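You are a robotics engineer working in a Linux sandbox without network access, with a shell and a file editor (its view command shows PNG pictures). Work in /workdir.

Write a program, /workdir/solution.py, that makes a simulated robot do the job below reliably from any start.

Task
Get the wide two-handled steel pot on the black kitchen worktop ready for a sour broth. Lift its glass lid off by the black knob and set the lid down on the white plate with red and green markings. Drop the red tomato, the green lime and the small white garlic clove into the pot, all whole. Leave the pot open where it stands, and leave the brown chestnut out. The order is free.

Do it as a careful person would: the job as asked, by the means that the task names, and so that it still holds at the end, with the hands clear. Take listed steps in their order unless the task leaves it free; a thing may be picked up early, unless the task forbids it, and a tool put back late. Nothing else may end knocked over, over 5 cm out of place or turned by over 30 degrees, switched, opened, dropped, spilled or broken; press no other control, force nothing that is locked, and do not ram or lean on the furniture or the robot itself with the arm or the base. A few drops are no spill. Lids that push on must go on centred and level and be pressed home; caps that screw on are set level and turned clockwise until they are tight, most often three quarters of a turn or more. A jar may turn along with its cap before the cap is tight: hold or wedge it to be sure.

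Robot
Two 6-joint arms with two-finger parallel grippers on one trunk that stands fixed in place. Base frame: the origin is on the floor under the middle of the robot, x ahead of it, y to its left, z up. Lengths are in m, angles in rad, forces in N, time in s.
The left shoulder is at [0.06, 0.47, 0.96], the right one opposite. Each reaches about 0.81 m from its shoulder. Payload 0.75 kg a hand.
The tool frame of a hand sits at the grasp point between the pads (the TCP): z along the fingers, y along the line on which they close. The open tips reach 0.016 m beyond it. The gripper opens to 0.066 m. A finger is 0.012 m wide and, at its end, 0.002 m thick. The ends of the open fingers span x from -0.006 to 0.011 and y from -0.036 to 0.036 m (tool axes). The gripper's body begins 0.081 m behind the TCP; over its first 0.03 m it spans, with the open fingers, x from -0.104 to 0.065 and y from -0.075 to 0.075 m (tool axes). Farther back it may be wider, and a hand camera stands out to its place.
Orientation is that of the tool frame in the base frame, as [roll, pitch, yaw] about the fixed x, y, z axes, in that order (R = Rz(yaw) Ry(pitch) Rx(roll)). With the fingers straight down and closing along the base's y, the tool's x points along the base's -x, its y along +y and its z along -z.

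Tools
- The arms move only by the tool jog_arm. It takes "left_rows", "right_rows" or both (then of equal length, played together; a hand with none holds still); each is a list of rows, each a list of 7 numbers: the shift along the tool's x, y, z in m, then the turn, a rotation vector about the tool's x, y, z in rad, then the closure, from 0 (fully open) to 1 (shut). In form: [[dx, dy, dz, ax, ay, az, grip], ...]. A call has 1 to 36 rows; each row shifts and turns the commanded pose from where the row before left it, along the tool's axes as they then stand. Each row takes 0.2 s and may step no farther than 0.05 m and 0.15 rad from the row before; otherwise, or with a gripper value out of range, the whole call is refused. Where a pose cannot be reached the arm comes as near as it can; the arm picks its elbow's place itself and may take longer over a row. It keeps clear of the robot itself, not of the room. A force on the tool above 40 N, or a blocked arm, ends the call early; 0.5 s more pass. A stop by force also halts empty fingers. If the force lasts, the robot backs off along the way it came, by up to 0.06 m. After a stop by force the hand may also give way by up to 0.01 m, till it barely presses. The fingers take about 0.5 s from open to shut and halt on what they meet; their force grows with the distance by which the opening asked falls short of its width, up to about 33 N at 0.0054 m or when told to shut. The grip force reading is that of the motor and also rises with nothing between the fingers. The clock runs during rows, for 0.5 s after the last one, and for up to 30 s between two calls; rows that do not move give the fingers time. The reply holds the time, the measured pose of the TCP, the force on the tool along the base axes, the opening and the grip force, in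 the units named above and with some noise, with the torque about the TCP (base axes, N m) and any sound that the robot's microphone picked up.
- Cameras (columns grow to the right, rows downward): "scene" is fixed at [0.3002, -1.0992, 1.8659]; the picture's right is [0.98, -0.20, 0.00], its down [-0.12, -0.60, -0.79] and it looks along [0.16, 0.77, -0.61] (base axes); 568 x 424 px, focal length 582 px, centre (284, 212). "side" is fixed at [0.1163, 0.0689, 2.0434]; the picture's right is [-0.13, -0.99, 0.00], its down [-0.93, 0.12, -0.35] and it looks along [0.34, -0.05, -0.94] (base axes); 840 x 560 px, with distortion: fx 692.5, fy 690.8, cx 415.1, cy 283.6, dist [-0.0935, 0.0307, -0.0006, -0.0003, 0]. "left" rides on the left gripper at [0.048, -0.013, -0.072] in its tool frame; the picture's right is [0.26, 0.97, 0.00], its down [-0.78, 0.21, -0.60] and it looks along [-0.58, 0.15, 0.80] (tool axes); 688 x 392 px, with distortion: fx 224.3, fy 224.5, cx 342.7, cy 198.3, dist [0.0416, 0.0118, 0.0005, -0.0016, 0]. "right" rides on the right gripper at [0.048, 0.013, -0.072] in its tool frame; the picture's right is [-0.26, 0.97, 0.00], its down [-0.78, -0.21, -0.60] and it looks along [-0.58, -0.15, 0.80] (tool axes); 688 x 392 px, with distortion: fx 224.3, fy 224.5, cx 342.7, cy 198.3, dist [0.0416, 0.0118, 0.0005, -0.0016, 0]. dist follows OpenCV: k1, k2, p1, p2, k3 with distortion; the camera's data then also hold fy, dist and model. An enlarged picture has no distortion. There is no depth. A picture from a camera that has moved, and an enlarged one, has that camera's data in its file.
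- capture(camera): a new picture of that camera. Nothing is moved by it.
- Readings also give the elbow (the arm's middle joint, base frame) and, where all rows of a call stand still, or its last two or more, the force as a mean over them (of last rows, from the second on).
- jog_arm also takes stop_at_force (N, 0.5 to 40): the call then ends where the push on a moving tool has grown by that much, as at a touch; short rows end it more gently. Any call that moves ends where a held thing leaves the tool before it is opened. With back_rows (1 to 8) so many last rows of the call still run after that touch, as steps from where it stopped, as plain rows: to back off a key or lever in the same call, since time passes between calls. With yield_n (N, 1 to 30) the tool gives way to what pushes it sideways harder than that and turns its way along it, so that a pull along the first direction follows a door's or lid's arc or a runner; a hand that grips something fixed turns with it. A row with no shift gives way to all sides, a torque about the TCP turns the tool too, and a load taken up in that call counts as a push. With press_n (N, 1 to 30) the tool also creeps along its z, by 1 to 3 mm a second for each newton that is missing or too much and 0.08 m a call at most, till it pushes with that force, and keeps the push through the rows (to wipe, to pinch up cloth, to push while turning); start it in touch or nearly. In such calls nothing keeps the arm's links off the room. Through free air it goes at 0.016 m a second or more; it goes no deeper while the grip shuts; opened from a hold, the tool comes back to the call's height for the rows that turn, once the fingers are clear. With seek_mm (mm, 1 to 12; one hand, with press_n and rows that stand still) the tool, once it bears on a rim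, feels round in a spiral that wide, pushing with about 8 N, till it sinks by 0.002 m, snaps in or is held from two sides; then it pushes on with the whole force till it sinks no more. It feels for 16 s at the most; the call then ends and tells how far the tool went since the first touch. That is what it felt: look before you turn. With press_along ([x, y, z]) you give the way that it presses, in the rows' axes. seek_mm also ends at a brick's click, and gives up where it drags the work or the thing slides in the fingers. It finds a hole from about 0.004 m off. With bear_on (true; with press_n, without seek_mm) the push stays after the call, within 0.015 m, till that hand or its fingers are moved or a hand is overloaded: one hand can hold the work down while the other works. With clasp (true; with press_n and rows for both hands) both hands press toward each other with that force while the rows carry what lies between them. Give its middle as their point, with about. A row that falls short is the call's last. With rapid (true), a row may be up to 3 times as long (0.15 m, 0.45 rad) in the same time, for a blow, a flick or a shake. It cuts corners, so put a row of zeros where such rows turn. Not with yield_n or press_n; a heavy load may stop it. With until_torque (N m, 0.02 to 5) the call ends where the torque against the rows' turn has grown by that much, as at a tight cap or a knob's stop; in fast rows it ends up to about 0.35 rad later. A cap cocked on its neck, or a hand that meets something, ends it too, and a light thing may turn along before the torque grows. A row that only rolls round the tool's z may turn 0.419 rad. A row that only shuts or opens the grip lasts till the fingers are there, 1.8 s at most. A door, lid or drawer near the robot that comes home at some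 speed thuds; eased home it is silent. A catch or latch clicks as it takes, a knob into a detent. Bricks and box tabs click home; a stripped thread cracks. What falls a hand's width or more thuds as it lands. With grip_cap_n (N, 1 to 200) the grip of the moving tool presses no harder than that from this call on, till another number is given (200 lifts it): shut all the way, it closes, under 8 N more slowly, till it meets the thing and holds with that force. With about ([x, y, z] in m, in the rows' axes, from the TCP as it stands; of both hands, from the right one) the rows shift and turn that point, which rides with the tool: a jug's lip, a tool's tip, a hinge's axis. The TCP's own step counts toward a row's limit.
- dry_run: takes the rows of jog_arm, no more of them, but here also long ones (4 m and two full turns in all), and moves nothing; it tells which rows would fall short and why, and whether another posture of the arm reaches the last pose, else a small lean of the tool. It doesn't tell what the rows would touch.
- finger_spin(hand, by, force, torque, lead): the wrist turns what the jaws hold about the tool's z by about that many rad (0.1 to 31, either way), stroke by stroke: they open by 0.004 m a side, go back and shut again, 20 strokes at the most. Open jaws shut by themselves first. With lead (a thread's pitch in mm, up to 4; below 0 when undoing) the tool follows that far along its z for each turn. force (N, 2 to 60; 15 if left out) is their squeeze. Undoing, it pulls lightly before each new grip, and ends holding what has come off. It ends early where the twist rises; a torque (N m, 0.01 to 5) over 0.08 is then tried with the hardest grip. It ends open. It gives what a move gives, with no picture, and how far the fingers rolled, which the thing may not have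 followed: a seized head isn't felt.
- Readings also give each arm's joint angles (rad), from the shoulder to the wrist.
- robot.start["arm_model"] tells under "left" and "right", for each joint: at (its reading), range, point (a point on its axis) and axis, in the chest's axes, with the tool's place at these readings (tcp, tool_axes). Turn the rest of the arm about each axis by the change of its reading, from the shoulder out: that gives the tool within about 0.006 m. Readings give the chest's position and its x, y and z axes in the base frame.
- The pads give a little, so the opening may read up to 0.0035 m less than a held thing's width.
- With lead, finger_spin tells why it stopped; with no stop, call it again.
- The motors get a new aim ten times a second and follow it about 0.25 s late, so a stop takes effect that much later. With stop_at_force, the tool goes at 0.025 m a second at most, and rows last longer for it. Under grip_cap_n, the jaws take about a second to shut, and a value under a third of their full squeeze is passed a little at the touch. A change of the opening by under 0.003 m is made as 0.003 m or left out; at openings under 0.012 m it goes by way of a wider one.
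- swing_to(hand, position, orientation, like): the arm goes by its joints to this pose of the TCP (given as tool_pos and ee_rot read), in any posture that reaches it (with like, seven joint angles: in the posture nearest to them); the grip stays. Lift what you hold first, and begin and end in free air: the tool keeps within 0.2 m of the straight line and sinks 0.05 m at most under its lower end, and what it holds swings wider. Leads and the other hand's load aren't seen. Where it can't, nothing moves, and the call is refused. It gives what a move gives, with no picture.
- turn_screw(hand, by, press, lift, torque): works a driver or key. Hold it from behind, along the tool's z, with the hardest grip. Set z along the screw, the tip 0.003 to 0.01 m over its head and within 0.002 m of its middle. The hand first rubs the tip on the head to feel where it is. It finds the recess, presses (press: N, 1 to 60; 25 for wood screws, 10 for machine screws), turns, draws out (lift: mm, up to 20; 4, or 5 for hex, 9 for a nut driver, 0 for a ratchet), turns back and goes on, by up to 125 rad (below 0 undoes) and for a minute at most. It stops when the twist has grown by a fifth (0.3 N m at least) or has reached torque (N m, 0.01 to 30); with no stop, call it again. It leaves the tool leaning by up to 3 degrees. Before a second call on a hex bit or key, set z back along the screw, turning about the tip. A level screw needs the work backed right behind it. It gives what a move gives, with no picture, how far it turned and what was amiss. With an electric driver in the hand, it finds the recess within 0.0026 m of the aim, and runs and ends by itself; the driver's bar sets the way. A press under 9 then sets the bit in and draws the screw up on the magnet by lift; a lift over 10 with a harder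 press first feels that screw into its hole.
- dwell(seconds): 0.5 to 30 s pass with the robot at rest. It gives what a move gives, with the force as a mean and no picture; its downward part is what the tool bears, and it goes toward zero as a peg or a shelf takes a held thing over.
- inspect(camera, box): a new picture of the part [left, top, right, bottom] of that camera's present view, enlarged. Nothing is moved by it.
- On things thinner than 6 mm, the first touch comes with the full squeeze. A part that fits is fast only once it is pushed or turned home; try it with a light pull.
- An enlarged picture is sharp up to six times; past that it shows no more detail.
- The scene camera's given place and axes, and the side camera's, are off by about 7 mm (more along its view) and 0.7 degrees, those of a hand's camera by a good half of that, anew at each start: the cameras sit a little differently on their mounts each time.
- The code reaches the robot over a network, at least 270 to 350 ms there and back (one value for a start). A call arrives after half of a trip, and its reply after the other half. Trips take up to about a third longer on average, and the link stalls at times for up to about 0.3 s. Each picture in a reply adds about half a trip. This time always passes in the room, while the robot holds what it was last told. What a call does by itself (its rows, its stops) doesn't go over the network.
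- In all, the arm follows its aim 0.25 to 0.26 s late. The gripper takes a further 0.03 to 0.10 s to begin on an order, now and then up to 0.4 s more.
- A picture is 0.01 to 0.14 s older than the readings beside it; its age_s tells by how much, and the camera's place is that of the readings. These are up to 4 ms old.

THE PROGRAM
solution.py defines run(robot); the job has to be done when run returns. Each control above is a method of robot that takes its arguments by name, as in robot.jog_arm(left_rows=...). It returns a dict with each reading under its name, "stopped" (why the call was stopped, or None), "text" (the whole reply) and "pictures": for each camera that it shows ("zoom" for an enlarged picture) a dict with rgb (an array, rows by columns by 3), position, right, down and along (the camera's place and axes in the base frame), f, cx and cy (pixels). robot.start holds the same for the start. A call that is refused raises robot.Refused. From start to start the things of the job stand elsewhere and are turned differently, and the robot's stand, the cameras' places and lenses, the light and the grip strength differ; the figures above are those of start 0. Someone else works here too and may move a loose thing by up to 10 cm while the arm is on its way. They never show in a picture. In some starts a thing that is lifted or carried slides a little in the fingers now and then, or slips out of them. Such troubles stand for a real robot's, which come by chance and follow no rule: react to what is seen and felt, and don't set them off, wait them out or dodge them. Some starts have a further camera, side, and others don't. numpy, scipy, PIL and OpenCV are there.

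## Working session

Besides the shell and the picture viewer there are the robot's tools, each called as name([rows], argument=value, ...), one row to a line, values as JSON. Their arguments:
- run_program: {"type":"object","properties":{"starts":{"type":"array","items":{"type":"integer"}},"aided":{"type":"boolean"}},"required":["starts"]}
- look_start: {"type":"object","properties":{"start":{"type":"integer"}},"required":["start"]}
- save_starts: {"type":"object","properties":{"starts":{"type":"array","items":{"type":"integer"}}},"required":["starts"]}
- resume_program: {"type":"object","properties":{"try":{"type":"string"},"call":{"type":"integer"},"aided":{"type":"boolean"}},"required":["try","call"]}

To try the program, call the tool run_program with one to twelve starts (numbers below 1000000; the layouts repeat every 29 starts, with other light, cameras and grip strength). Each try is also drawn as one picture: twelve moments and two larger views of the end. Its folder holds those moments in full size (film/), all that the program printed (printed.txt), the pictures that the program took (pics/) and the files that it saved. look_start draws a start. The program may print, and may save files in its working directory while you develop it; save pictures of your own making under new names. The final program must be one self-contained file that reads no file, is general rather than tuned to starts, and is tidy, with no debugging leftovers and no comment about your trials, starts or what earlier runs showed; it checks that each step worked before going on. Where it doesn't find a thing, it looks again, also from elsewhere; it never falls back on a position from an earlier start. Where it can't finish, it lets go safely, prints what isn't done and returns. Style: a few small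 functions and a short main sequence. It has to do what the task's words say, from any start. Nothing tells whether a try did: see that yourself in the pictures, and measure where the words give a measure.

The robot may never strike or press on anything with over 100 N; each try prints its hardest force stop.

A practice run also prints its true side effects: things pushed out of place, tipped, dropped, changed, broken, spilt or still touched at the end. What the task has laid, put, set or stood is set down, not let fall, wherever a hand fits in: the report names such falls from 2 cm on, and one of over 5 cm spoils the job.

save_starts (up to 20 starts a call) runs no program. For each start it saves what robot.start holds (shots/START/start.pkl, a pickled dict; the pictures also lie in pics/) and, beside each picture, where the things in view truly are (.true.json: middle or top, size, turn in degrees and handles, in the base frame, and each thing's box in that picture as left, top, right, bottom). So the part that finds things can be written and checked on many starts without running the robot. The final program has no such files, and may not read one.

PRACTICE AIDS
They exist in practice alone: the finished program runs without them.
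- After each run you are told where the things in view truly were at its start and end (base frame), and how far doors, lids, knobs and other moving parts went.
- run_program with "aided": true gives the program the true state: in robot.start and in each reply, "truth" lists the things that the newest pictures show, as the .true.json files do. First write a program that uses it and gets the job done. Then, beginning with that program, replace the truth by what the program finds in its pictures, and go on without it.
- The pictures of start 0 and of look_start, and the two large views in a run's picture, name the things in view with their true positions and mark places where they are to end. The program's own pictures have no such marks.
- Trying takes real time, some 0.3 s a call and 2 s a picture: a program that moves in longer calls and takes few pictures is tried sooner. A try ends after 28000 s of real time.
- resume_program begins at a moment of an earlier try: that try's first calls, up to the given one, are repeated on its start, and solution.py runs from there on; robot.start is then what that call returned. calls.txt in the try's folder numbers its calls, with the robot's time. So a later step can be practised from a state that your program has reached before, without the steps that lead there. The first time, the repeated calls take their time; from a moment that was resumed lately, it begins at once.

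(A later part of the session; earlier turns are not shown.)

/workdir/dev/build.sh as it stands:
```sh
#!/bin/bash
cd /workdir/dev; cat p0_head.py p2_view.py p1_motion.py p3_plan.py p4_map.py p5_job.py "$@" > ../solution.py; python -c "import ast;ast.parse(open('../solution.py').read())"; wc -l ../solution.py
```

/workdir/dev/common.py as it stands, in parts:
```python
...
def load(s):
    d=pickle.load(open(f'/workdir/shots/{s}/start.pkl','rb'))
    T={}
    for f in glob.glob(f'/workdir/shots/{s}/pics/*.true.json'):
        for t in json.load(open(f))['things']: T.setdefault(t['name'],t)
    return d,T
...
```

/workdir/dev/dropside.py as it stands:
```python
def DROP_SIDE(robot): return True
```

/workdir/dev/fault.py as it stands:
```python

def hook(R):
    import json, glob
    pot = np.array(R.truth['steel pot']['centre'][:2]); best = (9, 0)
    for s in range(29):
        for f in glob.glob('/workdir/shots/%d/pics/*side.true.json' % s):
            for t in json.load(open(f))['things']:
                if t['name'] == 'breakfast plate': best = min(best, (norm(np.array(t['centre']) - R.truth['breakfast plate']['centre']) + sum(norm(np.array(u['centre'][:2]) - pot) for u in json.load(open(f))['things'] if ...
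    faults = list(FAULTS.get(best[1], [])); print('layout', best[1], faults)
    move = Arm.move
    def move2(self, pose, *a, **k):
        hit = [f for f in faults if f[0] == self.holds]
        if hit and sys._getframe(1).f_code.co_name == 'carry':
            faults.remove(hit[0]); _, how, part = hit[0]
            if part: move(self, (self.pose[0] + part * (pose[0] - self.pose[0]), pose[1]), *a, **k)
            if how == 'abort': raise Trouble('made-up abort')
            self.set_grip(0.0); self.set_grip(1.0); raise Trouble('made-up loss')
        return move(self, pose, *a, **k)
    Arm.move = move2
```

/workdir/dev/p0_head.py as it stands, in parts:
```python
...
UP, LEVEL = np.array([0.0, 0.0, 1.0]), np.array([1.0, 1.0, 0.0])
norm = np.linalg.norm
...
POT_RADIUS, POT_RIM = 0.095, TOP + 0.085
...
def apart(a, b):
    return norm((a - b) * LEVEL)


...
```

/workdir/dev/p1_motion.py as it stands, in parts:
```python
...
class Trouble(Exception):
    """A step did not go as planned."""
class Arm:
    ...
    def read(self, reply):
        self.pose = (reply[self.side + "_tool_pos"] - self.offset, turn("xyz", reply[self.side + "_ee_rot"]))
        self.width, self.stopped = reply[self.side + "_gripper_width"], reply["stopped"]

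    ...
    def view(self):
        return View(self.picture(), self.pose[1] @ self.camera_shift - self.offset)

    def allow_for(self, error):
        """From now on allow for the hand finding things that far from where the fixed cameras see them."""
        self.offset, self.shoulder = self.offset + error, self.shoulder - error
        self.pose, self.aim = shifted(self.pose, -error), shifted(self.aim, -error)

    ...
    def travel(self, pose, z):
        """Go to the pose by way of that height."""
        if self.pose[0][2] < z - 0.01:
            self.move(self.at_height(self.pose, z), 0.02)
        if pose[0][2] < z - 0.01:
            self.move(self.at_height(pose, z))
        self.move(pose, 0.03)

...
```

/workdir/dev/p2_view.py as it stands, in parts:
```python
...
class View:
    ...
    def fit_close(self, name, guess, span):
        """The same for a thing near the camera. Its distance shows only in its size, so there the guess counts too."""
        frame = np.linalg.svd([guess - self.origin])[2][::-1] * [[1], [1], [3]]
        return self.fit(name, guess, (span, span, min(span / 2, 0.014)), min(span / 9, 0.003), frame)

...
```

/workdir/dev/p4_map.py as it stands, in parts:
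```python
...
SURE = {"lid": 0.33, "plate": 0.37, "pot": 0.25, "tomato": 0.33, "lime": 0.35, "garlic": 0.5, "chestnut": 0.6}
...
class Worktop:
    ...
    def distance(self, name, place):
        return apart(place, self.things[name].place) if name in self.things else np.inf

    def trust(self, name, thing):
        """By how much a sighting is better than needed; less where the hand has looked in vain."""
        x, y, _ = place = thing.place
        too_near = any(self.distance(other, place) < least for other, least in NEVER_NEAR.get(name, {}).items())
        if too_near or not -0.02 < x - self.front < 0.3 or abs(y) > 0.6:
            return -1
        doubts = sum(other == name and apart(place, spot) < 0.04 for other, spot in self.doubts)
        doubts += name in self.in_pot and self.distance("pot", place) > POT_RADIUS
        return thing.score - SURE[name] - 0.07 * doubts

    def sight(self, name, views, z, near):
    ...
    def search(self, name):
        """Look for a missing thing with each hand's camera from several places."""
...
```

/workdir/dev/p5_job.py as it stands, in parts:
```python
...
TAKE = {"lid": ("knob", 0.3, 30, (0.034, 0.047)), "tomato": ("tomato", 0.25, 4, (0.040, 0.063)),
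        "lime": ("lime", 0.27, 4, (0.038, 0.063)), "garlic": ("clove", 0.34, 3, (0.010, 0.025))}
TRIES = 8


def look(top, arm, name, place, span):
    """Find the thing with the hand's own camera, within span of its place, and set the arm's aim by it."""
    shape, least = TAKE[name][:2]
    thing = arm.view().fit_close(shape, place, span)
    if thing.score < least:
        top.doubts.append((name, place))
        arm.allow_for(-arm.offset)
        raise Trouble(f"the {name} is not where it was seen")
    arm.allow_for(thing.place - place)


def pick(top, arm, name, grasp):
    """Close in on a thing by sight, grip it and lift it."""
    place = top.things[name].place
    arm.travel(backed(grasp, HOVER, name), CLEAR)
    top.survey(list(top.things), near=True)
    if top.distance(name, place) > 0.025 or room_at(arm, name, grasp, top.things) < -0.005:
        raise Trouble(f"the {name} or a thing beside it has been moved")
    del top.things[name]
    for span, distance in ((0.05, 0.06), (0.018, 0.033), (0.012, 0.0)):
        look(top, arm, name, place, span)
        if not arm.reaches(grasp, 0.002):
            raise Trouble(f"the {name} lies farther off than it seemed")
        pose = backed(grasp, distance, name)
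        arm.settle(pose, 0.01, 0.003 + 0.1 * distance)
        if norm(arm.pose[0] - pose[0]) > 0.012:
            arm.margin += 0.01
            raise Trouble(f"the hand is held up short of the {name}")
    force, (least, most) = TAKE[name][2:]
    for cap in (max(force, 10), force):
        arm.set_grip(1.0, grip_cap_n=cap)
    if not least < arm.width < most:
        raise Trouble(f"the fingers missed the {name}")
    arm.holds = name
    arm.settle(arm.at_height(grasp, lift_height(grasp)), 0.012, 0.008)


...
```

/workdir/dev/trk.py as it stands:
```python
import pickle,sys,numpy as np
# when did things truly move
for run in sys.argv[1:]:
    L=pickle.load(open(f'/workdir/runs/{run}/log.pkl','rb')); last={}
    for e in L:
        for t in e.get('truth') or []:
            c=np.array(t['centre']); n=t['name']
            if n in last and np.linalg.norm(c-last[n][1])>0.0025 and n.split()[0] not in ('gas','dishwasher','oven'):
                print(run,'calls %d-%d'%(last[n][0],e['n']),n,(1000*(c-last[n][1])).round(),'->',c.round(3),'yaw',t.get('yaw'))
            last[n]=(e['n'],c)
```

```bash
cd /workdir/dev; python trk.py 022_start23 022_start25 2>&1 | cut -c1-200 | head -60; cd ../runs/022_start23; cut -c1-190 notes.txt | awk -F'[][]' '$2>=68' | grep -v 'see \(lid\|plate\|chestnut\|tomato\|lime\)' | head -120
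```

```text
022_start23 calls 17-18 steel pot lid [ 0.  0. 31.] -> [ 0.585 -0.073  1.059] yaw -90.0
022_start23 calls 18-19 steel pot lid [ 1. -1.  9.] -> [ 0.586 -0.074  1.068] yaw -90.0
022_start23 calls 19-20 steel pot lid [  19. -218.    7.] -> [ 0.605 -0.292  1.075] yaw -90.0
022_start23 calls 21-22 steel pot lid [  2.  -3. -87.] -> [ 0.607 -0.296  0.989] yaw -90.0
022_start23 calls 22-23 steel pot lid [ -3.   5. -23.] -> [ 0.604 -0.291  0.966] yaw -90.0
022_start23 calls 37-38 lime [ 2. -4.  0.] -> [0.564 0.18  0.943] yaw -146.0
022_start23 calls 39-40 lime [-27.  11. 114.] -> [0.537 0.191 1.057] yaw -146.0
022_start23 calls 40-41 lime [  31. -233.    2.] -> [ 0.568 -0.042  1.059] yaw 137.0
022_start23 calls 42-43 lime [  0.  -3. -51.] -> [ 0.568 -0.046  1.007] yaw 138.0
022_start23 calls 43-44 lime [ 1. -2. 10.] -> [ 0.569 -0.048  1.017] yaw 138.0
022_start23 calls 44-45 lime [  8.  -4. -70.] -> [ 0.577 -0.052  0.947] yaw 140.0
022_start23 calls 58-59 tomato [-2. -3.  1.] -> [0.661 0.104 0.945] yaw 35.0
022_start23 calls 60-61 tomato [-18.  13. 108.] -> [0.642 0.117 1.053] yaw 34.0
022_start23 calls 61-62 tomato [ -84. -180.    7.] -> [ 0.558 -0.063  1.06 ] yaw 20.0
022_start23 calls 63-64 tomato [ -3.  -3. -30.] -> [ 0.555 -0.066  1.029] yaw 19.0
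022_start23 calls 64-65 tomato [ 13. -38. -78.] -> [ 0.568 -0.104  0.951] yaw -16.0
022_start23 calls 79-80 garlic clove [-3. -6.  1.] -> [0.527 0.328 0.932] yaw -165.0
022_start23 calls 81-82 garlic clove [  5.  12. 124.] -> [0.532 0.34  1.056] yaw -165.0
022_start23 calls 82-83 garlic clove [  2. -52.   4.] -> [0.534 0.288 1.06 ] yaw 168.0
022_start23 calls 83-84 garlic clove [   0.    0. -128.] -> [0.534 0.288 0.932] yaw 168.0
022_start23 calls 84-85 garlic clove [-3.  4. -2.] -> [0.531 0.292 0.93 ] yaw 177.0
022_start23 calls 110-111 garlic clove [ -6.   1. 117.] -> [0.524 0.298 1.047] yaw 178.0
022_start23 calls 111-112 garlic clove [ -24. -368.   -4.] -> [ 0.5   -0.07   1.043] yaw 160.0
022_start23 calls 113-114 garlic clove [  2.   9. -40.] -> [ 0.503 -0.062  1.004] yaw 159.0
022_start23 calls 114-115 tomato [-10.  -3.   0.] -> [ 0.558 -0.107  0.951] yaw -12.0
022_start23 calls 114-115 steel pot [-13.  -2.   0.] -> [ 0.572 -0.075  0.962] yaw 4.0
022_start23 calls 114-115 lime [-13.   2.   0.] -> [ 0.565 -0.049  0.947] yaw 146.0
022_start23 calls 114-115 garlic clove [ -2.  -5. -70.] -> [ 0.501 -0.067  0.934] yaw 145.0
022_start25 calls 17-18 steel pot lid [-6. -7.  8.] -> [0.588 0.039 1.036] yaw -172.0
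022_start25 calls 18-19 steel pot lid [-3. -4. 12.] -> [0.585 0.035 1.048] yaw -172.0
022_start25 calls 19-20 steel pot lid [ 0. -3. 20.] -> [0.585 0.032 1.068] yaw -173.0
022_start25 calls 20-21 steel pot lid [  12. -267.    7.] -> [ 0.597 -0.235  1.075] yaw -171.0
022_start25 calls 22-23 steel pot lid [  8.  -1. -81.] -> [ 0.605 -0.236  0.994] yaw -171.0
022_start25 calls 23-24 steel pot lid [ -7.   0. -22.] -> [ 0.598 -0.236  0.972] yaw -165.0
022_start25 calls 24-25 steel pot lid [ 0.  2. -6.] -> [ 0.598 -0.234  0.966] yaw -165.0
022_start25 calls 40-41 tomato [ -2.   5. 108.] -> [0.62  0.241 1.053] yaw -82.0
022_start25 calls 41-42 tomato [ -68. -171.    2.] -> [0.552 0.07  1.055] yaw -66.0
022_start25 calls 43-44 tomato [ 17.  -9. -58.] -> [0.57  0.061 0.997] yaw -66.0
022_start25 calls 44-45 tomato [ -2.  -8. -49.] -> [0.568 0.053 0.948] yaw -69.0
022_start25 calls 60-61 lime [ -3.   7. 116.] -> [0.642 0.329 1.059] yaw 162.0
022_start25 calls 61-62 lime [ -55. -268.    6.] -> [0.587 0.061 1.065] yaw 143.0
022_start25 calls 63-64 lime [  5.   2. -50.] -> [0.592 0.063 1.015] yaw 143.0
022_start25 calls 64-65 lime [ 54.  16. -69.] -> [0.646 0.079 0.946] yaw 108.0
022_start25 calls 80-81 garlic clove [ -3.   2. 120.] -> [0.628 0.393 1.052] yaw 65.0
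022_start25 calls 81-82 garlic clove [ -58. -370.    1.] -> [0.57  0.023 1.053] yaw 25.0
022_start25 calls 83-84 garlic clove [  0.  -3. -44.] -> [0.57  0.02  1.009] yaw 24.0
022_start25 calls 84-85 garlic clove [ 0. -3.  8.] -> [0.57  0.017 1.017] yaw 24.0
022_start25 calls 85-86 garlic clove [  5.   1. -83.] -> [0.575 0.018 0.934] yaw 34.0
[68]   move l move2 [0.376, 0.474, 1.155] err [-4.7, 4.4, 6.8] bend 1.82 sag [31, -4, 9, -38, 4, 33] w 0.0657
[69]   see pot ([0.574, -0.08, 1.005], 0.43, [-11.4, -6.7, 0.0]) 
[69]   see garlic ([0.514, 0.321, 0.927], 0.54, [-15.8, -13.3, 0.0]) 
[69] STEP left garlic goal None tilt 32 bend 1.67 room 0.035 front 0.482 cpu 0.5
[70]   move l move2 [0.45, 0.342, 1.12] err [-1.0, 2.2, 2.2] bend 1.41 sag [8, 9, 9, -9, -4, 3] w 0.0657
[71]   move l move2 [0.45, 0.342, 1.042] err [0.0, -1.3, -1.2] bend 1.67 sag [7, 11, 12, -15, -9, 12] w 0.0657
[72]   see pot ([0.574, -0.08, 1.005], 0.44, [-10.9, -7.2, 0.0]) 
[72]   see garlic ([0.514, 0.321, 0.927], 0.55, [-15.8, -13.3, 0.0]) 
[73] LOOK clove [0.527, 0.333, 0.928] score 0.70 range 0.218 from guess [12.5, 12.0, 1.0] ('from truth', [-3.4, -1.3, 1.0])
[73]    offset [16.7, 8.4, 15.7]
[74]   move l move2 [0.48, 0.332, 0.991] err [-0.5, -2.1, 2.2] bend 1.65 sag [4, 8, 9, -19, -7, 17] w 0.0657
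[75] LOOK clove [0.516, 0.321, 0.922] score 0.68 range 0.162 from guess [1.4, 0.1, -5.2] ('from truth', [-14.4, -13.2, -5.2])
[75]    offset [18.1, 8.4, 10.5]
[76]   move l move2 [0.493, 0.328, 0.968] err [-0.9, -0.9, -3.0] bend 1.65 sag [4, 14, 9, -29, -2, 21] w 0.0657
[77] LOOK clove [0.513, 0.321, 0.925] score 0.65 range 0.129 from guess [-1.3, 0.4, -1.9] ('from truth', [-17.1, -12.8, -1.9])
[77]    offset [16.8, 8.9, 8.6]
[78]   move l move2 [0.51, 0.322, 0.94] err [2.1, -1.7, 3.5] bend 1.64 sag [1, 12, 2, -27, -5, 23] w 0.0657
[79]   move l move2 [0.51, 0.322, 0.94] err [-1.3, -0.2, -2.2] bend 1.64 sag [0, 16, 2, -27, 3, 9] w 0.0657
[80] GRIP left 1.0 w 0.0167 [0.506, 0.317, 0.937]
[81] GRIP left 1.0 w 0.0170 [0.506, 0.317, 0.937]
[82]   move l move2 [0.51, 0.322, 1.06] err [0.4, 6.1, 2.6] bend 1.36 sag [9, 6, 9, -16, -3, 8] w 0.0167
[83]   move l move2 [0.512, 0.291, 1.062] err [-1.0, -2.6, -1.8] bend 1.59 sag [3, 9, 9, -13, -1, 5] w 0.0167
[84] says: heard: thud
[84] GRIP left 0.0 w 0.0657 [0.511, 0.289, 1.06]
[85] GRIP left 1.0 w 0.0000 [0.511, 0.29, 1.062]
[86] GRIP left 0.0 w 0.0660 [0.51, 0.289, 1.062]
[87]   move l move2 [0.51, 0.289, 1.12] err [0.3, 0.9, 0.8] bend 1.43 sag [5, 10, 4, -10, 5, 3] w 0.0660
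[88]   move l move2 [0.363, 0.461, 1.161] err [-2.8, -0.1, 0.7] bend 1.83 sag [13, -4, 14, -26, -1, 14] w 0.0660
[89]   see pot ([0.574, -0.08, 1.005], 0.44, [-11.4, -6.7, 0.0]) 
[89]   see garlic ([0.753, 0.508, 0.927], 0.53, [223.2, 213.7, 1.0]) 
[89] STEP left garlic goal None tilt 45 bend 0.62 room 0.028 front 0.482 cpu 0.6
[90]   move l move2 [0.661, 0.502, 1.12] err [0.1, 0.2, -0.6] bend 0.70 sag [5, 18, 7, -18, -4, 1] w 0.0660
[91]   move l move2 [0.661, 0.502, 1.024] err [-0.3, -2.4, -4.3] bend 1.07 sag [1, 19, 21, -17, -17, 2] w 0.0660
[92]   see pot ([0.574, -0.08, 1.005], 0.44, [-11.4, -6.7, 0.0]) 
[92]   see garlic ([0.753, 0.508, 0.927], 0.53, [223.2, 213.7, 1.0]) 
[93] LOOK clove [0.72, 0.519, 0.984] score 0.28 range 0.160 from guess [-33.6, 11.4, 56.6] ('from truth', [189.6, 225.1, 57.6])
[93]    offset [0.0, 0.0, 0.0]
[94]   move l move2 [0.677, 0.508, 1.12] err [-0.8, -0.2, 2.7] bend 0.74 sag [0, 16, 18, -13, -13, 0] w 0.0660
[95]   move l move2 [0.38, 0.47, 1.17] err [-4.0, 4.8, 9.4] bend 1.81 sag [24, -1, 5, -32, -4, 26] w 0.0660
[96]   see pot ([0.574, -0.08, 1.005], 0.43, [-11.4, -6.7, 0.0]) 
[96]   see garlic NONE 
[97]   move l move2 [0.398, 0.436, 1.17] err [-1.5, 2.7, 1.6] bend 1.40 sag [18, 8, 12, -19, -7, 8] w 0.0660
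[98]   see garlic ([0.575, 0.283, 0.927], 0.67, [45.3, -11.3, 1.0]) 
[99]   move l move2 [0.38, 0.47, 1.17] err [-5.3, 2.7, 5.2] bend 1.83 sag [25, -5, 10, -33, -2, 20] w 0.0660
[99] STEP left garlic goal None tilt 32 bend 1.40 room 0.035 front 0.482 cpu 0.4
[100]   move l move2 [0.511, 0.306, 1.12] err [0.5, 3.1, 2.4] bend 1.21 sag [11, 14, 4, -11, -1, 7] w 0.0660
[101]   move l move2 [0.511, 0.306, 1.042] err [0.5, -1.1, 0.1] bend 1.46 sag [11, 15, 4, -17, -5, 13] w 0.0660
[102]   see pot ([0.575, -0.08, 1.005], 0.43, [-10.4, -7.2, 0.0]) 
[102]   see garlic NONE 
[103] LOOK clove [0.537, 0.282, 0.935] score 0.64 range 0.182 from guess [-38.5, -0.8, 8.3] ('from truth', [6.8, -12.1, 9.3])
[103]    offset [-38.5, -0.8, 8.3]
[104]   move l move2 [0.541, 0.295, 0.991] err [-1.2, -3.0, -0.6] bend 1.59 sag [2, 15, 6, -11, -8, 4] w 0.0660
[105] LOOK clove [0.569, 0.285, 0.931] score 0.66 range 0.148 from guess [-6.1, 2.1, 4.0] ('from truth', [39.2, -9.2, 5.0])
[105]    offset [-44.6, 1.3, 12.3]
[106]   move l move2 [0.555, 0.29, 0.968] err [-1.0, -0.6, -0.2] bend 1.59 sag [3, 15, 5, -23, -2, 15] w 0.0660
[107] LOOK clove [0.576, 0.284, 0.926] score 0.65 range 0.132 from guess [0.3, 0.9, -1.5] ('from truth', [45.6, -10.4, -0.5])
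[107]    offset [-44.3, 2.1, 10.9]
[108]   move l move2 [0.571, 0.284, 0.94] err [1.4, 0.1, 2.3] bend 1.57 sag [4, 14, -1, -19, 0, 17] w 0.0660
[109] GRIP left 1.0 w 0.0155 [0.575, 0.285, 0.943]
[110] GRIP left 1.0 w 0.0158 [0.575, 0.285, 0.943]
[111]   move l move2 [0.571, 0.284, 1.06] err [-1.6, 2.0, -0.1] bend 1.30 sag [5, 6, 11, -15, -5, 7] w 0.0158
[112]   move l move2 [0.533, -0.076, 1.06] err [-1.4, -4.8, -0.4] bend 0.62 sag [-3, 22, -16, -4, 6, -1] w 0.0158
[113]   see pot ([0.575, -0.08, 1.005], 0.42, [-10.4, -7.2, 0.0]) 
[114]   move l move2 [0.533, -0.076, 1.025] err [1.7, 2.7, -3.9] bend 0.77 sag [1, 24, -12, 0, 11, -2] w 0.0158
[115] GRIP left 0.0 w 0.0654 [0.539, -0.069, 1.022]
[116]   move l move2 [0.533, -0.076, 1.06] err [-0.4, 0.4, 1.4] bend 0.65 sag [-1, 19, -7, 9, 8, -10] w 0.0657
[117]   move l move2 [0.519, -0.058, 1.12] err [-2.0, -1.0, -2.3] bend 0.60 sag [-3, 15, 6, 4, 0, -8] w 0.0657
[118]   move l move2 [0.424, 0.468, 1.159] err [-6.8, 2.8, 3.7] bend 1.83 sag [22, -11, 15, -29, 5, 19] w 0.0657
[119]   see pot ([0.561, -0.082, 1.005], 0.44, [-11.3, -7.2, 0.0]) 
[119]   see garlic NONE in pot
```

```bash
cd /workdir/runs/022_start25; cut -c1-190 notes.txt | awk -F'[][]' '$2>=5 && $2<=30' | grep -v 'see \(chestnut\|tomato\|lime\|garlic\)'
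```

```text
[6]   see lid ([0.617, 0.029, 1.052], 0.56, [22.8, -16.2, 0.0]) 
[6]   see plate ([0.614, -0.258, 0.942], 0.49, [23.7, -12.5, 0.0]) 
[6]   see pot NONE 
[6] STEP right lid goal [0.614, -0.258, 0.989] tilt 66 bend 0.40 room 0.022 front 0.508 cpu 0.1
[7]   move r move2 [0.537, -0.059, 1.12] err [-0.6, -1.9, 0.8] bend 1.15 sag [-1, 13, 9, -12, 2, 4] w 0.0660
[8]   move r move2 [0.537, -0.059, 1.055] err [3.1, -1.0, 0.2] bend 1.29 sag [-3, 18, -4, -60, 6, 58] w 0.0660
[9]   see pot NONE 
[9]   see lid ([0.617, 0.029, 1.052], 0.56, [23.1, -15.9, 0.0]) 
[9]   see plate ([0.623, -0.262, 0.942], 0.46, [33.2, -17.1, 0.0]) 
[10] LOOK knob [0.59, 0.034, 1.06] score 0.51 range 0.188 from guess [-26.8, 5.7, 7.6] ('from truth', [-4.1, -10.6, 7.6])
[10]    offset [-26.8, 5.7, 7.6]
[11]   move r move2 [0.577, -0.015, 1.055] err [-4.2, 3.5, -2.3] bend 1.06 sag [3, 18, 8, -21, -3, 14] w 0.0660
[12] LOOK knob [0.626, 0.041, 1.053] score 0.46 range 0.158 from guess [8.9, 12.5, 1.0] ('from truth', [31.7, -3.7, 1.0])
[12]    offset [-17.9, 18.2, 8.7]
[13]   move r move2 [0.595, 0.005, 1.055] err [-0.1, -0.6, -1.4] bend 0.75 sag [2, 18, 8, -18, 2, 9] w 0.0660
[14] LOOK knob [0.608, 0.025, 1.051] score 0.48 range 0.107 from guess [-8.4, -4.1, -1.1] ('from truth', [14.4, -20.3, -1.1])
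[14]    offset [-26.3, 14.1, 7.5]
[15]   move r move2 [0.618, 0.03, 1.055] err [-1.1, 0.1, 0.5] bend 0.51 sag [3, 16, 8, -19, 9, 9] w 0.0660
[16] GRIP right 1.0 w 0.0421 [0.616, 0.031, 1.056]
[17] GRIP right 1.0 w 0.0421 [0.616, 0.031, 1.056]
[18] STOP stopped in row 4 (right hand): the force on the tool passed its limit at 40 N (the readings are from after the stop); the commanded pose is now the measured one
[18] says: stopped in row 4 (right hand): the force on the tool passed its limit at 40 N (the readings are from after the stop); the commanded pose is now the measured one
[19]   move r move2 [0.603, 0.016, 1.095] err [3.2, 1.9, -18.9] bend 0.57 sag [-2, 44, 7, 5, -5, -7] w 0.0421
[20]   move r move2 [0.603, 0.016, 1.095] err [2.0, -1.6, 1.0] bend 0.56 sag [-4, 45, 3, -5, -5, 5] w 0.0421
[21]   move r move2 [0.624, -0.261, 1.095] err [-4.4, 3.3, 3.6] bend 1.33 sag [2, 32, 20, 26, -9, -33] w 0.0421
[22]   see plate ([0.614, -0.257, 0.942], 0.43, [23.7, -12.1, 0.0]) 
[23]   move r move2 [0.624, -0.261, 1.012] err [2.9, 1.2, 3.6] bend 1.46 sag [1, 38, 2, 20, -1, -25] w 0.0421
[24]   move r move2 [0.624, -0.261, 0.986] err [-0.1, 3.9, 5.0] bend 1.51 sag [7, 35, -4, 26, 0, -34] w 0.0404
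[25] GRIP right 0.0 w 0.0660 [0.624, -0.257, 0.991]
[26]   move r move2 [0.624, -0.261, 1.06] err [-1.3, -4.0, -1.4] bend 1.41 sag [1, 28, 7, 20, 0, -27] w 0.0660
[27]   move r move2 [0.623, -0.265, 1.12] err [1.2, -1.6, -0.8] bend 1.26 sag [1, 27, 12, 21, -12, -27] w 0.0660
[28]   move r move2 [0.406, -0.484, 1.163] err [-8.8, -2.5, 2.4] bend 1.84 sag [-3, -12, 38, 12, -21, -2] w 0.0660
[29]   see lid ([0.623, -0.247, 0.989], 0.43, [24.7, -12.9, -1.0]) 
[29]   see plate NONE 
[29]   see pot ([0.609, 0.032, 1.005], 0.29, [16.3, -12.2, 0.0]) 
[29] STEP left tomato goal None tilt 32 bend 0.86 room 0.022 front 0.508 cpu 0.7
[30]   move l move2 [0.588, 0.255, 1.12] err [2.7, 3.1, 3.4] bend 0.67 sag [14, 30, -24, -22, 18, 12] w 0.0660
```

```bash
cd /workdir/dev; cat > t_first.py <<'E'
import re,glob,sys,numpy as np,ast
from collections import defaultdict
rows=defaultdict(list)
for f in sorted(sum([glob.glob(f'/workdir/runs/{p}_*/notes.txt') for p in sys.argv[1:]],[])):
    L=open(f).read().split('\n'); step=None
    for i,l in enumerate(L):
        m=re.search(r'STEP (\w+) (\w+)',l)
        if m: step=m.groups(); tot=[]; 
        m=re.search(r"LOOK (\w+) (\[.*?\]) score ([\d.-]+).*from guess (\[.*?\])",l)
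        if m: tot.append(np.array(ast.literal_eval(m.group(4))))
        if 'GRIP' in l and tot:
            rows[step[1]].append((round(float(np.linalg.norm(tot[0][:2]))),round(float(np.linalg.norm(sum(tot)[:2]))),f.split('/')[-2],i)); tot=[]
for k in rows:
    a=np.array([r[0] for r in rows[k]]); print(k,len(a),'first look: median',np.median(a),'90%',np.percentile(a,90),sorted(rows[k],reverse=True)[:7])
E
python t_first.py 014 015 019; echo; python t_first.py 021 022
cat > t_mover.py <<'E'
import pickle,glob,sys,numpy as np
for f in sorted(sum([glob.glob(f'/workdir/runs/{p}_*/log.pkl') for p in sys.argv[1:]],[])):
    L=pickle.load(open(f,'rb')); T={}
    for e in L:
        for t in e.get('truth',[]) or []:
            n=t['name']; c=np.array(t['centre'])
            if n in ('tomato','lime','garlic clove','chestnut','breakfast plate','steel pot') and n in T and np.linalg.norm(c-T[n])>0.008 and abs(c[2]-T[n][2])<0.008 and c[2]<0.97:
                far=min(np.linalg.norm(np.array(e[s+'_tool_pos'])-T[n]) for s in ('left','right')) if 'left_tool_pos' in e else 9
                if far>0.09 and n!='xx' and 'set_grip' not in e['stack'] and 'move_thing' != e['stack'][2]: print(f.split('/')[-2],e['n'],n,(1000*(c-T[n])).round(),'hand %.2f'%far,[s for s in e['stack'] if s in('pick','stand','travel','carry','survey','set_down')])
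            T[n]=c
E
python t_mover.py 012 013 014 015 019 021 022 | grep pick
```

```text
lid 36 first look: median 14.0 90% 22.0 [(50, 56, '019_start24', 51), (28, 12, '014_start30', 30), (25, 19, '015_start2002', 30), (24, 15, '015_start345678', 30), (20, 17, '019_start234567', 30), (20, 17, '015_start234567', 30), (19, 17, '019_start222', 30)]
tomato 40 first look: median 7.0 90% 11.0 [(21, 12, '019_start333', 68), (14, 10, '019_start444', 70), (11, 12, '019_start900009', 106), (11, 12, '019_start24', 89), (11, 6, '019_start45', 69), (11, 6, '014_start45', 66), (11, 4, '015_start800008', 67)]
lime 51 first look: median 5.0 90% 12.0 [(23, 20, '019_start900009', 69), (22, 19, '015_start900009', 68), (16, 16, '014_start51', 66), (14, 14, '019_start333', 103), (13, 18, '019_start222', 103), (12, 12, '015_start800008', 101), (12, 12, '015_start2002', 102)]
garlic 53 first look: median 7.0 90% 12.800000000000004 [(24, 25, '019_start222', 159), (21, 17, '019_start555', 232), (19, 23, '014_start51', 100), (18, 14, '019_start555', 261), (15, 5, '014_start36', 101), (13, 10, '015_start900009', 136), (12, 9, '019_start900009', 140)]

lid 21 first look: median 18.0 90% 27.0 [(44, 43, '022_start36', 30), (38, 31, '022_start53', 30), (27, 30, '022_start25', 30), (27, 21, '021_start38', 101), (26, 28, '021_start7', 30), (25, 25, '021_start38', 30), (24, 31, '022_start37', 30)]
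lime 29 first look: median 7.0 90% 17.4 [(37, 38, '021_start0', 72), (21, 15, '022_start46', 163), (19, 21, '022_start14', 103), (17, 14, '021_start69', 103), (16, 16, '022_start32', 102), (15, 12, '022_start4', 103), (13, 10, '022_start23', 68)]
tomato 28 first look: median 13.5 90% 29.900000000000002 [(35, 33, '022_start36', 67), (33, 28, '022_start37', 71), (32, 29, '022_start0', 65), (29, 27, '022_start25', 70), (25, 24, '022_start35', 65), (23, 19, '022_start46', 68), (22, 23, '022_start19', 93)]
garlic 30 first look: median 8.0 90% 18.0 [(39, 44, '022_start23', 195), (24, 24, '021_start0', 180), (18, 13, '022_start14', 172), (18, 8, '022_start36', 138), (17, 18, '022_start23', 139), (17, 17, '022_start53', 231), (16, 23, '021_start0', 354)]
014_start39 82 garlic clove [-33.   9.   0.] hand 9.00 ['pick']
014_start40 34 tomato [-13. -36.   0.] hand 0.12 ['travel', 'pick']
014_start40 35 tomato [ -7. -21.   0.] hand 9.00 ['survey', 'pick']
014_start45 84 garlic clove [-23. -14.   5.] hand 9.00 ['pick']
014_start55 35 tomato [-46. -20.   1.] hand 9.00 ['survey', 'pick']
015_start40004 39 tomato [-8.  0.  0.] hand 9.00 ['pick']
019_start222 86 garlic clove [60. 13.  0.] hand 9.00 ['pick']
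019_start555 110 garlic clove [54. 29.  0.] hand 9.00 ['pick']
019_start700007 65 garlic clove [ -7. -14.   0.] hand 9.00 ['pick']
021_start0 150 tomato [14.  7.  0.] hand 0.15 ['pick']
021_start0 150 steel pot [14.  7.  0.] hand 0.17 ['pick']
021_start0 150 lime [14.  5.  0.] hand 0.17 ['pick']
021_start0 151 tomato [10.  7.  0.] hand 0.16 ['pick']
021_start0 151 steel pot [9. 6. 0.] hand 0.17 ['pick']
021_start0 151 lime [10.  3.  0.] hand 0.18 ['pick']
022_start46 75 garlic clove [-29.  15.   0.] hand 9.00 ['pick']
022_start53 115 garlic clove [17. 61.  0.] hand 9.00 ['pick']
```

```bash
cd /workdir/runs/019_start24; cat printed.txt; sed -n 8,62p notes.txt | cut -c1-190 | grep -v 'see \(chestnut\|tomato\|lime\|garlic\)'
```

```text
Trouble: the lid lies farther off than it seemed
liR liR toL toR gaL gaR liL liR calls 181 pictures 72 time 399.3 side
[8] STEP right lid goal [0.67, -0.411, 0.989] tilt 58 bend 0.74 room 0.034 front 0.532 cpu 0.0
[9]   move r travel [0.559, -0.18, 1.12] err [-0.7, 0.4, -2.2] bend 1.28 sag [5, 19, 9, -22, -2, 25] w 0.0660
[10]   move r travel [0.559, -0.18, 1.055] err [1.9, -1.8, -0.1] bend 1.44 sag [0, 22, 2, -22, 7, 16] w 0.0660
[12]   see pot NONE 
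[12]   see lid ([0.662, -0.12, 1.052], 0.61, [5.7, 6.0, 0.0]) 
[12]   see plate ([0.67, -0.411, 0.942], 0.59, [5.1, 6.5, 0.0]) 
[13] LOOK knob [0.701, -0.091, 1.047] score 0.40 range 0.255 from guess [39.9, 28.7, -5.0] ('from truth', [45.0, 34.7, -5.0])
[13]    offset [39.9, 28.7, -5.0]
[14]   move r travel [0.521, -0.21, 1.12] err [0.0, 0.7, 3.0] bend 1.28 sag [1, 21, -2, -22, 7, 9] w 0.0660
[15]   move r travel [0.34, -0.498, 1.175] err [-5.0, 4.7, 5.6] bend 1.83 sag [14, -6, 8, -17, -5, 16] w 0.0660
[17]   see lid ([0.661, -0.12, 1.052], 0.61, [5.1, 6.0, 0.0]) 
[17]   see plate ([0.67, -0.411, 0.942], 0.6, [5.0, 6.5, 0.0]) 
[17]   see pot NONE 
[17] STEP right lid goal [0.67, -0.411, 0.989] tilt 66 bend 0.41 room 0.022 front 0.532 cpu 0.0
[18]   move r travel [0.548, -0.158, 1.12] err [-1.2, -1.2, -2.2] bend 1.14 sag [3, 17, 13, -23, 6, 13] w 0.0660
[19]   move r travel [0.548, -0.158, 1.055] err [2.6, -2.5, -1.9] bend 1.28 sag [-2, 22, 12, -33, 5, 23] w 0.0660
[21]   see pot NONE 
[21]   see plate ([0.67, -0.411, 0.942], 0.59, [4.6, 6.0, 0.0]) 
[21]   see lid ([0.662, -0.12, 1.052], 0.56, [6.0, 5.7, 0.0]) 
[22] LOOK knob [0.618, -0.146, 1.059] score 0.45 range 0.158 from guess [-42.6, -25.8, 7.0] ('from truth', [-37.5, -19.8, 7.0])
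[22]    offset [-2.7, 2.9, 2.0]
[23]   move r settle [0.605, -0.139, 1.055] err [-1.7, 3.7, 1.7] bend 1.23 sag [4, 22, 6, -20, 9, 17] w 0.0660
[24] LOOK knob [0.66, -0.122, 1.051] score 0.42 range 0.146 from guess [-1.0, -1.8, -1.1] ('from truth', [4.0, 4.2, -1.1])
[24]    offset [-3.7, 1.1, 0.9]
[25]   move r settle [0.631, -0.13, 1.055] err [0.9, -0.8, -1.1] bend 1.10 sag [3, 24, 6, -28, 8, 17] w 0.0660
[26] LOOK knob [0.656, -0.121, 1.051] score 0.40 range 0.114 from guess [-4.8, -1.0, -1.3] ('from truth', [0.3, 5.0, -1.3])
[26]    offset [-8.5, 0.1, -0.4]
[27]   move r settle [0.662, -0.12, 1.055] err [0.3, -0.1, -0.2] bend 0.93 sag [1, 25, 2, -10, 10, -5] w 0.0660
[28] GRIP right 1.0 w 0.0420 [0.664, -0.12, 1.055]
[29] GRIP right 1.0 w 0.0420 [0.664, -0.12, 1.055]
[30]   move r settle [0.662, -0.12, 1.095] err [-0.2, 3.3, -9.7] bend 0.82 sag [6, 39, 1, -8, 14, -2] w 0.0420
[31]   move r settle [0.662, -0.12, 1.095] err [0.6, -0.2, 4.5] bend 0.81 sag [7, 38, -4, -27, 13, 6] w 0.0420
[32]   move r carry [0.671, -0.411, 1.095] err [-1.6, -5.0, 5.4] bend 1.32 sag [1, 24, 8, -5, -1, -7] w 0.0420
[34]   see plate ([0.67, -0.411, 0.942], 0.49, [4.6, 6.0, 0.0]) 
[35]   move r settle [0.671, -0.411, 1.012] err [1.0, -2.1, 1.7] bend 1.46 sag [-1, 23, 2, -34, -5, 20] w 0.0420
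[36]   move r set_down [0.671, -0.411, 0.986] err [0.2, -0.2, 5.6] bend 1.50 sag [-2, 15, 0, -32, -3, 13] w 0.0418
[37] GRIP right 0.0 w 0.0660 [0.671, -0.411, 0.989]
[38]   move r set_down [0.671, -0.411, 1.06] err [0.1, -0.0, -1.1] bend 1.39 sag [-1, 16, 7, 0, -12, -7] w 0.0660
[39]   move r travel [0.671, -0.411, 1.12] err [-1.3, 1.1, 0.1] bend 1.25 sag [1, 14, 3, -25, -1, 16] w 0.0660
```

```bash
cd /workdir/dev; python - <<'E'
def sub(f,a,b):
    s=open(f).read(); assert s.count(a)==1,(f,a,s.count(a)); open(f,'w').write(s.replace(a,b))
s=open('p5_job.py').read()
a=s.index('def look('); b=s.index('def pick(')
s=s[:a]+'''def look(top, arm, name, place, span, usual):
    """Find the thing with the hand's own camera, within span of its place, and set the arm's offset by it.

    An offset far from the usual one is believed only the second time: more likely the thing lies elsewhere.
    """
    shape, least = TAKE[name][:2]
    thing, again = arm.view().fit_close(shape, place, span), top.doubts_on(name, place)
    arm.allow_for(thing.place - place)
    surprise = (arm.offset - usual) * LEVEL
    if thing.score < least or norm(surprise) > MOVED and not again:
        if thing.score >= least:
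            top.things[name] = thing._replace(place=place + surprise)
        top.doubts.append((name, place))
        arm.allow_for(-arm.offset if again else usual - arm.offset)
        raise Trouble(f"the {name} is not where it was seen")


'''+s[b:]
open('p5_job.py','w').write(s)
sub('p5_job.py','''    place = top.things[name].place
    arm.travel(backed''','''    place, usual = top.things[name].place, arm.offset
    arm.travel(backed''')
sub('p5_job.py','look(top, arm, name, place, span)\n        if','look(top, arm, name, place, span, usual)\n        if')
sub('p5_job.py','top.distance(name, place) > 0.025 or','top.distance(name, place) > MOVED or')
sub('p5_job.py','TRIES = 8\n','TRIES = 8       # for each thing\nMOVED = 0.025   # a thing found farther than this from its place is planned for anew\n')
sub('p4_map.py','''        doubts = sum(other == name and apart(place, spot) < 0.04 for other, spot in self.doubts)
        doubts += name in self.in_pot and self.distance("pot", place) > POT_RADIUS
        return thing.score - SURE[name] - 0.07 * doubts
''','''        doubts = self.doubts_on(name, place) + (name in self.in_pot and self.distance("pot", place) > POT_RADIUS)
        return thing.score - SURE[name] - 0.07 * doubts
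''')
sub('p4_map.py','''    def trust(self''','''    def doubts_on(self, name, place):
        """How often the hand has not found the thing at that place."""
        return sum(other == name and apart(place, spot) < 0.04 for other, spot in self.doubts)

    def trust(self''')
E
cat > faults3.py <<'E'
FAULTS = {23: [('garlic', 'lose', 0.1)], 7: [('garlic', 'lose', 0.3)], 6: [('garlic', 'lose', 0.5)], 20: [('garlic', 'lose', 0.6)]}
E
./build.sh rec.py dropside.py fault.py faults3.py
```

```text
843 ../solution.py
```

run_program(starts=[23,36,6,49,0,53], aided=true)

```text
start 23: the program ran to its end; ended at 316 s after 127 calls; force stops 0; side effects: none; picture: runs/023_start23/film.png
truly, at the start (base frame, m): steel pot lid middle [0.585, -0.073, 1.028], turned -90.0 degrees; breakfast plate middle [0.602, -0.298, 0.931], turned 1.0 degrees; tomato middle [0.663, 0.107, 0.944], turned 36.0 degrees; steel pot middle [0.585, -0.073, 0.962], turned 0.0 degrees; lime middle [0.562, 0.184, 0.943], turned -142.0 degrees; garlic clove middle [0.53, 0.334, 0.931], turned -165.0 degrees
truly, at the end (base frame, m): steel pot lid middle [0.604, -0.298, 0.966], turned -90.0 degrees; breakfast plate middle [0.602, -0.298, 0.931], turned 1.0 degrees; tomato middle [0.585, -0.133, 0.951], turned -128.0 degrees; steel pot middle [0.584, -0.073, 0.962], turned 0.0 degrees; lime middle [0.579, -0.046, 0.947], turned 142.0 degrees; garlic clove middle [0.591, 0.004, 0.931], turned -82.0 degrees
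truly, parts that move: dishwasher program dial turns from 0 (shut) to 240 (open) degrees: 0 at the start, 0 to 0 on the way, 0 at the end; kettle switch turns from 0 (shut) to 14 (open) degrees: 0 at the start, 0 to 0 on the way, 0 at the end; dishwasher start button slides from 0 (shut) to 2 (open) mm: -0 at the start, -0 to -0 on the way, -0 at the end; gas hob back left knob turns from 0 (shut) to 160 (open) degrees: 0 at the start, 0 to 0 on the way, 0 at the end; gas hob front left knob turns from 0 (shut) to 160 (open) degrees: 0 at the start, 0 to 0 on the way, 0 at the end; gas hob back right knob turns from 0 (shut) to 160 (open) degrees: 0 at the start, 0 to 0 on the way, 0 at the end; dishwasher power button slides from 0 (shut) to 2 (open) mm: -0 at the start, -0 to -0 on the way, -0 at the end; kitchen top drawer slides from 0 (shut) to 410 (open) mm: 0 at the start, 0 to 0 on the way, 0 at the end
layout 23 [('garlic', 'lose', 0.1)]
Trouble: made-up loss
Trouble: the garlic is not where it was seen
Trouble: the garlic or a thing beside it has been moved
liR liL toL gaL gaL gaL gaL calls 127 pictures 43 time 315.2 no side

start 36: the program ran to its end; ended at 440 s after 148 calls; force stops 0; side effects: none; picture: runs/023_start36/film.png
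truly, at the start (base frame, m): steel pot lid middle [0.619, -0.086, 1.028], turned 53.0 degrees; breakfast plate middle [0.59, -0.369, 0.931], turned -90.0 degrees; tomato middle [0.575, 0.205, 0.944], turned -140.0 degrees; steel pot middle [0.619, -0.086, 0.962], turned 143.0 degrees; lime middle [0.685, 0.249, 0.943], turned -146.0 degrees; garlic clove middle [0.617, 0.322, 0.931], turned -152.0 degrees
truly, at the end (base frame, m): steel pot lid middle [0.579, -0.368, 0.966], turned 49.0 degrees; breakfast plate middle [0.59, -0.369, 0.931], turned -90.0 degrees; tomato middle [0.638, -0.132, 0.952], turned 34.0 degrees; steel pot middle [0.619, -0.086, 0.962], turned 143.0 degrees; lime middle [0.58, -0.067, 0.947], turned 157.0 degrees; garlic clove middle [0.665, -0.021, 0.931], turned 111.0 degrees; dishwasher program dial middle [0.5, 0.459, 0.812], turned to 0.0 degrees (shut 0.0, open 240.0)
truly, parts that move: dishwasher program dial turns from 0 (shut) to 240 (open) degrees: 0 at the start, 0 to 0 on the way, 0 at the end; kitchen top drawer slides from 0 (shut) to 410 (open) mm: 0 at the start, 0 to 0 on the way, 0 at the end; kettle switch turns from 0 (shut) to 14 (open) degrees: 0 at the start, 0 to 0 on the way, 0 at the end
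layout 7 [('garlic', 'lose', 0.3)]
Trouble: the lid is not where it was seen
Trouble: the tomato is not where it was seen
Trouble: the garlic is not where it was seen
Trouble: made-up loss
liR liR toL gaL toL liL toL gaL gaL calls 148 pictures 51 time 439.4 no side

start 6: the program ran to its end; ended at 231 s after 97 calls; force stops 0; side effects: none; picture: runs/023_start6/film.png
truly, at the start (base frame, m): steel pot lid middle [0.585, -0.148, 1.028], turned -90.0 degrees; breakfast plate middle [0.59, -0.358, 0.931], turned -90.0 degrees; tomato middle [0.581, 0.057, 0.944], turned -101.0 degrees; steel pot middle [0.585, -0.148, 0.962], turned 0.0 degrees; lime middle [0.535, 0.209, 0.943], turned 147.0 degrees; garlic clove middle [0.498, 0.347, 0.931], turned -134.0 degrees; dishwasher program dial middle [0.5, 0.459, 0.812], turned to 0.0 degrees (shut 0.0, open 240.0); dishwasher power button middle [0.509, 0.522, 0.806], slid to -0.0 (shut 0.0, open 0.002)
truly, at the end (base frame, m): steel pot lid middle [0.583, -0.36, 0.966], turned -90.0 degrees; breakfast plate middle [0.59, -0.358, 0.931], turned -90.0 degrees; tomato middle [0.525, -0.168, 0.952], turned 92.0 degrees; steel pot middle [0.585, -0.148, 0.962], turned 0.0 degrees; lime middle [0.577, -0.12, 0.947], turned 136.0 degrees; garlic clove middle [0.506, -0.135, 0.934], turned 166.0 degrees; dishwasher program dial middle [0.5, 0.459, 0.812], turned to 0.0 degrees (shut 0.0, open 240.0); dishwasher power button middle [0.509, 0.522, 0.806], slid to -0.0 (shut 0.0, open 0.002)
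truly, parts that move: dishwasher program dial turns from 0 (shut) to 240 (open) degrees: 0 at the start, 0 to 0 on the way, 0 at the end; dishwasher power button slides from 0 (shut) to 2 (open) mm: -0 at the start, -0 to -0 on the way, -0 at the end; kitchen top drawer slides from 0 (shut) to 410 (open) mm: 0 at the start, 0 to 0 on the way, 0 at the end; kettle switch turns from 0 (shut) to 14 (open) degrees: 0 at the start, 0 to 0 on the way, 0 at the end; dishwasher start button slides from 0 (shut) to 2 (open) mm: -0 at the start, -0 to -0 on the way, -0 at the end
layout 0 []
Trouble: the tomato is not where it was seen
liR toL liL toL gaL calls 97 pictures 36 time 230.8 no side

start 49: the program ran to its end; ended at 290 s after 115 calls; force stops 0; side effects: none; picture: runs/023_start49/film.png
truly, at the start (base frame, m): steel pot lid middle [0.585, -0.134, 1.028], turned -90.0 degrees; breakfast plate middle [0.59, -0.344, 0.931], turned -90.0 degrees; tomato middle [0.585, 0.083, 0.944], turned -177.0 degrees; steel pot middle [0.585, -0.134, 0.962], turned 0.0 degrees; lime middle [0.633, 0.156, 0.943], turned -92.0 degrees; garlic clove middle [0.518, 0.272, 0.931], turned -165.0 degrees; dishwasher program dial middle [0.5, 0.459, 0.812], turned to 0.0 degrees (shut 0.0, open 240.0); dishwasher power button middle [0.509, 0.522, 0.806], slid to -0.0 (shut 0.0, open 0.002)
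truly, at the end (base frame, m): steel pot lid middle [0.582, -0.349, 0.966], turned -91.0 degrees; breakfast plate middle [0.59, -0.344, 0.931], turned -90.0 degrees; tomato middle [0.616, -0.093, 0.952], turned -138.0 degrees; steel pot middle [0.585, -0.134, 0.962], turned 0.0 degrees; lime middle [0.556, -0.121, 0.947], turned -107.0 degrees; garlic clove middle [0.595, -0.124, 0.931], turned -114.0 degrees; dishwasher program dial middle [0.5, 0.459, 0.812], turned to 0.0 degrees (shut 0.0, open 240.0)
truly, parts that move: dishwasher program dial turns from 0 (shut) to 240 (open) degrees: 0 at the start, 0 to 0 on the way, 0 at the end; dishwasher power button slides from 0 (shut) to 2 (open) mm: -0 at the start, -0 to -0 on the way, -0 at the end; kitchen top drawer slides from 0 (shut) to 410 (open) mm: 0 at the start, 0 to 0 on the way, 0 at the end; kettle switch turns from 0 (shut) to 14 (open) degrees: 0 at the start, 0 to 0 on the way, 0 at the end; dishwasher start button slides from 0 (shut) to 2 (open) mm: -0 at the start, -0 to -0 on the way, -0 at the end
layout 20 [('garlic', 'lose', 0.6)]
Trouble: the tomato is not where it was seen
Trouble: made-up loss
liR toL liL gaL gaR toL calls 115 pictures 41 time 289.7 no side

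start 0: the program ran to its end; ended at 365 s after 124 calls; force stops 0; side effects: none; picture: runs/023_start0/film.png
truly, at the start (base frame, m): steel pot lid middle [0.585, -0.148, 1.028], turned -90.0 degrees; breakfast plate middle [0.59, -0.358, 0.931], turned -90.0 degrees; tomato middle [0.622, 0.056, 0.944], turned -145.0 degrees; steel pot middle [0.585, -0.148, 0.962], turned 0.0 degrees; lime middle [0.52, 0.159, 0.943], turned -116.0 degrees; garlic clove middle [0.497, 0.397, 0.931], turned -63.0 degrees; dishwasher program dial middle [0.5, 0.459, 0.812], turned to 0.0 degrees (shut 0.0, open 240.0); dishwasher power button middle [0.509, 0.522, 0.806], slid to -0.0 (shut 0.0, open 0.002)
truly, at the end (base frame, m): steel pot lid middle [0.594, -0.363, 0.966], turned -92.0 degrees; breakfast plate middle [0.59, -0.358, 0.931], turned -90.0 degrees; tomato middle [0.579, -0.172, 0.948], turned -154.0 degrees; steel pot middle [0.585, -0.148, 0.962], turned 0.0 degrees; lime middle [0.581, -0.115, 0.947], turned -70.0 degrees; garlic clove middle [0.505, -0.148, 0.934], turned -136.0 degrees; dishwasher program dial middle [0.5, 0.459, 0.812], turned to 0.0 degrees (shut 0.0, open 240.0); dishwasher power button middle [0.509, 0.522, 0.806], slid to -0.0 (shut 0.0, open 0.002)
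truly, parts that move: dishwasher program dial turns from 0 (shut) to 240 (open) degrees: 0 at the start, 0 to 0 on the way, 0 at the end; dishwasher power button slides from 0 (shut) to 2 (open) mm: -0 at the start, -0 to -0 on the way, -0 at the end; kitchen top drawer slides from 0 (shut) to 410 (open) mm: 0 at the start, 0 to 0 on the way, 0 at the end; dishwasher start button slides from 0 (shut) to 2 (open) mm: -0 at the start, -0 to -0 on the way, -0 at the end; kettle switch turns from 0 (shut) to 14 (open) degrees: 0 at the start, 0 to 0 on the way, 0 at the end; gas hob front left knob turns from 0 (shut) to 160 (open) degrees: 0 at the start, 0 to 0 on the way, 0 at the end
layout 0 []
Trouble: the tomato is not where it was seen
Trouble: the lime is not where it was seen
liR toL liL toL toR liL gaL calls 124 pictures 44 time 364.4 no side

start 53: the program ran to its end; ended at 434 s after 155 calls; force stops 0; side effects: none; picture: runs/023_start53/film.png
truly, at the start (base frame, m): steel pot lid middle [0.656, -0.126, 1.028], turned 3.0 degrees; breakfast plate middle [0.665, -0.417, 0.931], turned 155.0 degrees; tomato middle [0.673, 0.111, 0.944], turned 34.0 degrees; steel pot middle [0.656, -0.126, 0.962], turned 93.0 degrees; lime middle [0.61, 0.217, 0.943], turned -90.0 degrees; garlic clove middle [0.655, 0.374, 0.931], turned 141.0 degrees
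truly, at the end (base frame, m): steel pot lid middle [0.675, -0.422, 0.966], turned 2.0 degrees; breakfast plate middle [0.665, -0.417, 0.931], turned 155.0 degrees; tomato middle [0.609, -0.149, 0.952], turned 57.0 degrees; steel pot middle [0.656, -0.126, 0.962], turned 92.0 degrees; lime middle [0.72, -0.119, 0.947], turned -53.0 degrees; garlic clove middle [0.668, -0.09, 0.931], turned 123.0 degrees; gas hob front left knob middle [0.655, 0.675, 0.94], turned to 0.0 degrees (shut 0.0, open 160.0); dishwasher power button middle [0.559, 0.372, 0.806], slid to -0.0 (shut 0.0, open 0.002); dishwasher program dial middle [0.55, 0.309, 0.812], turned to 0.0 degrees (shut 0.0, open 240.0)
truly, parts that move: gas hob front left knob turns from 0 (shut) to 160 (open) degrees: 0 at the start, 0 to 0 on the way, 0 at the end; dishwasher power button slides from 0 (shut) to 2 (open) mm: -0 at the start, -0 to -0 on the way, -0 at the end; dishwasher program dial turns from 0 (shut) to 240 (open) degrees: 0 at the start, 0 to 0 on the way, 0 at the end; kitchen top drawer slides from 0 (shut) to 410 (open) mm: 0 at the start, 0 to 0 on the way, 0 at the end; kettle switch turns from 0 (shut) to 14 (open) degrees: 0 at the start, 0 to 0 on the way, 0 at the end; gas hob back left knob turns from 0 (shut) to 160 (open) degrees: 0 at the start, 0 to 0 on the way, 0 at the end; oven temperature dial turns from 0 (shut) to 260 (open) degrees: 0 at the start, 0 to 0 on the way, 0 at the end; gas hob back right knob turns from 0 (shut) to 160 (open) degrees: 0 at the start, 0 to 0 on the way, 0 at the end
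layout 24 []
Trouble: the lid is not where it was seen
liR liR toL toR liL liR gaL gaR calls 155 pictures 50 time 432.9 no side
```

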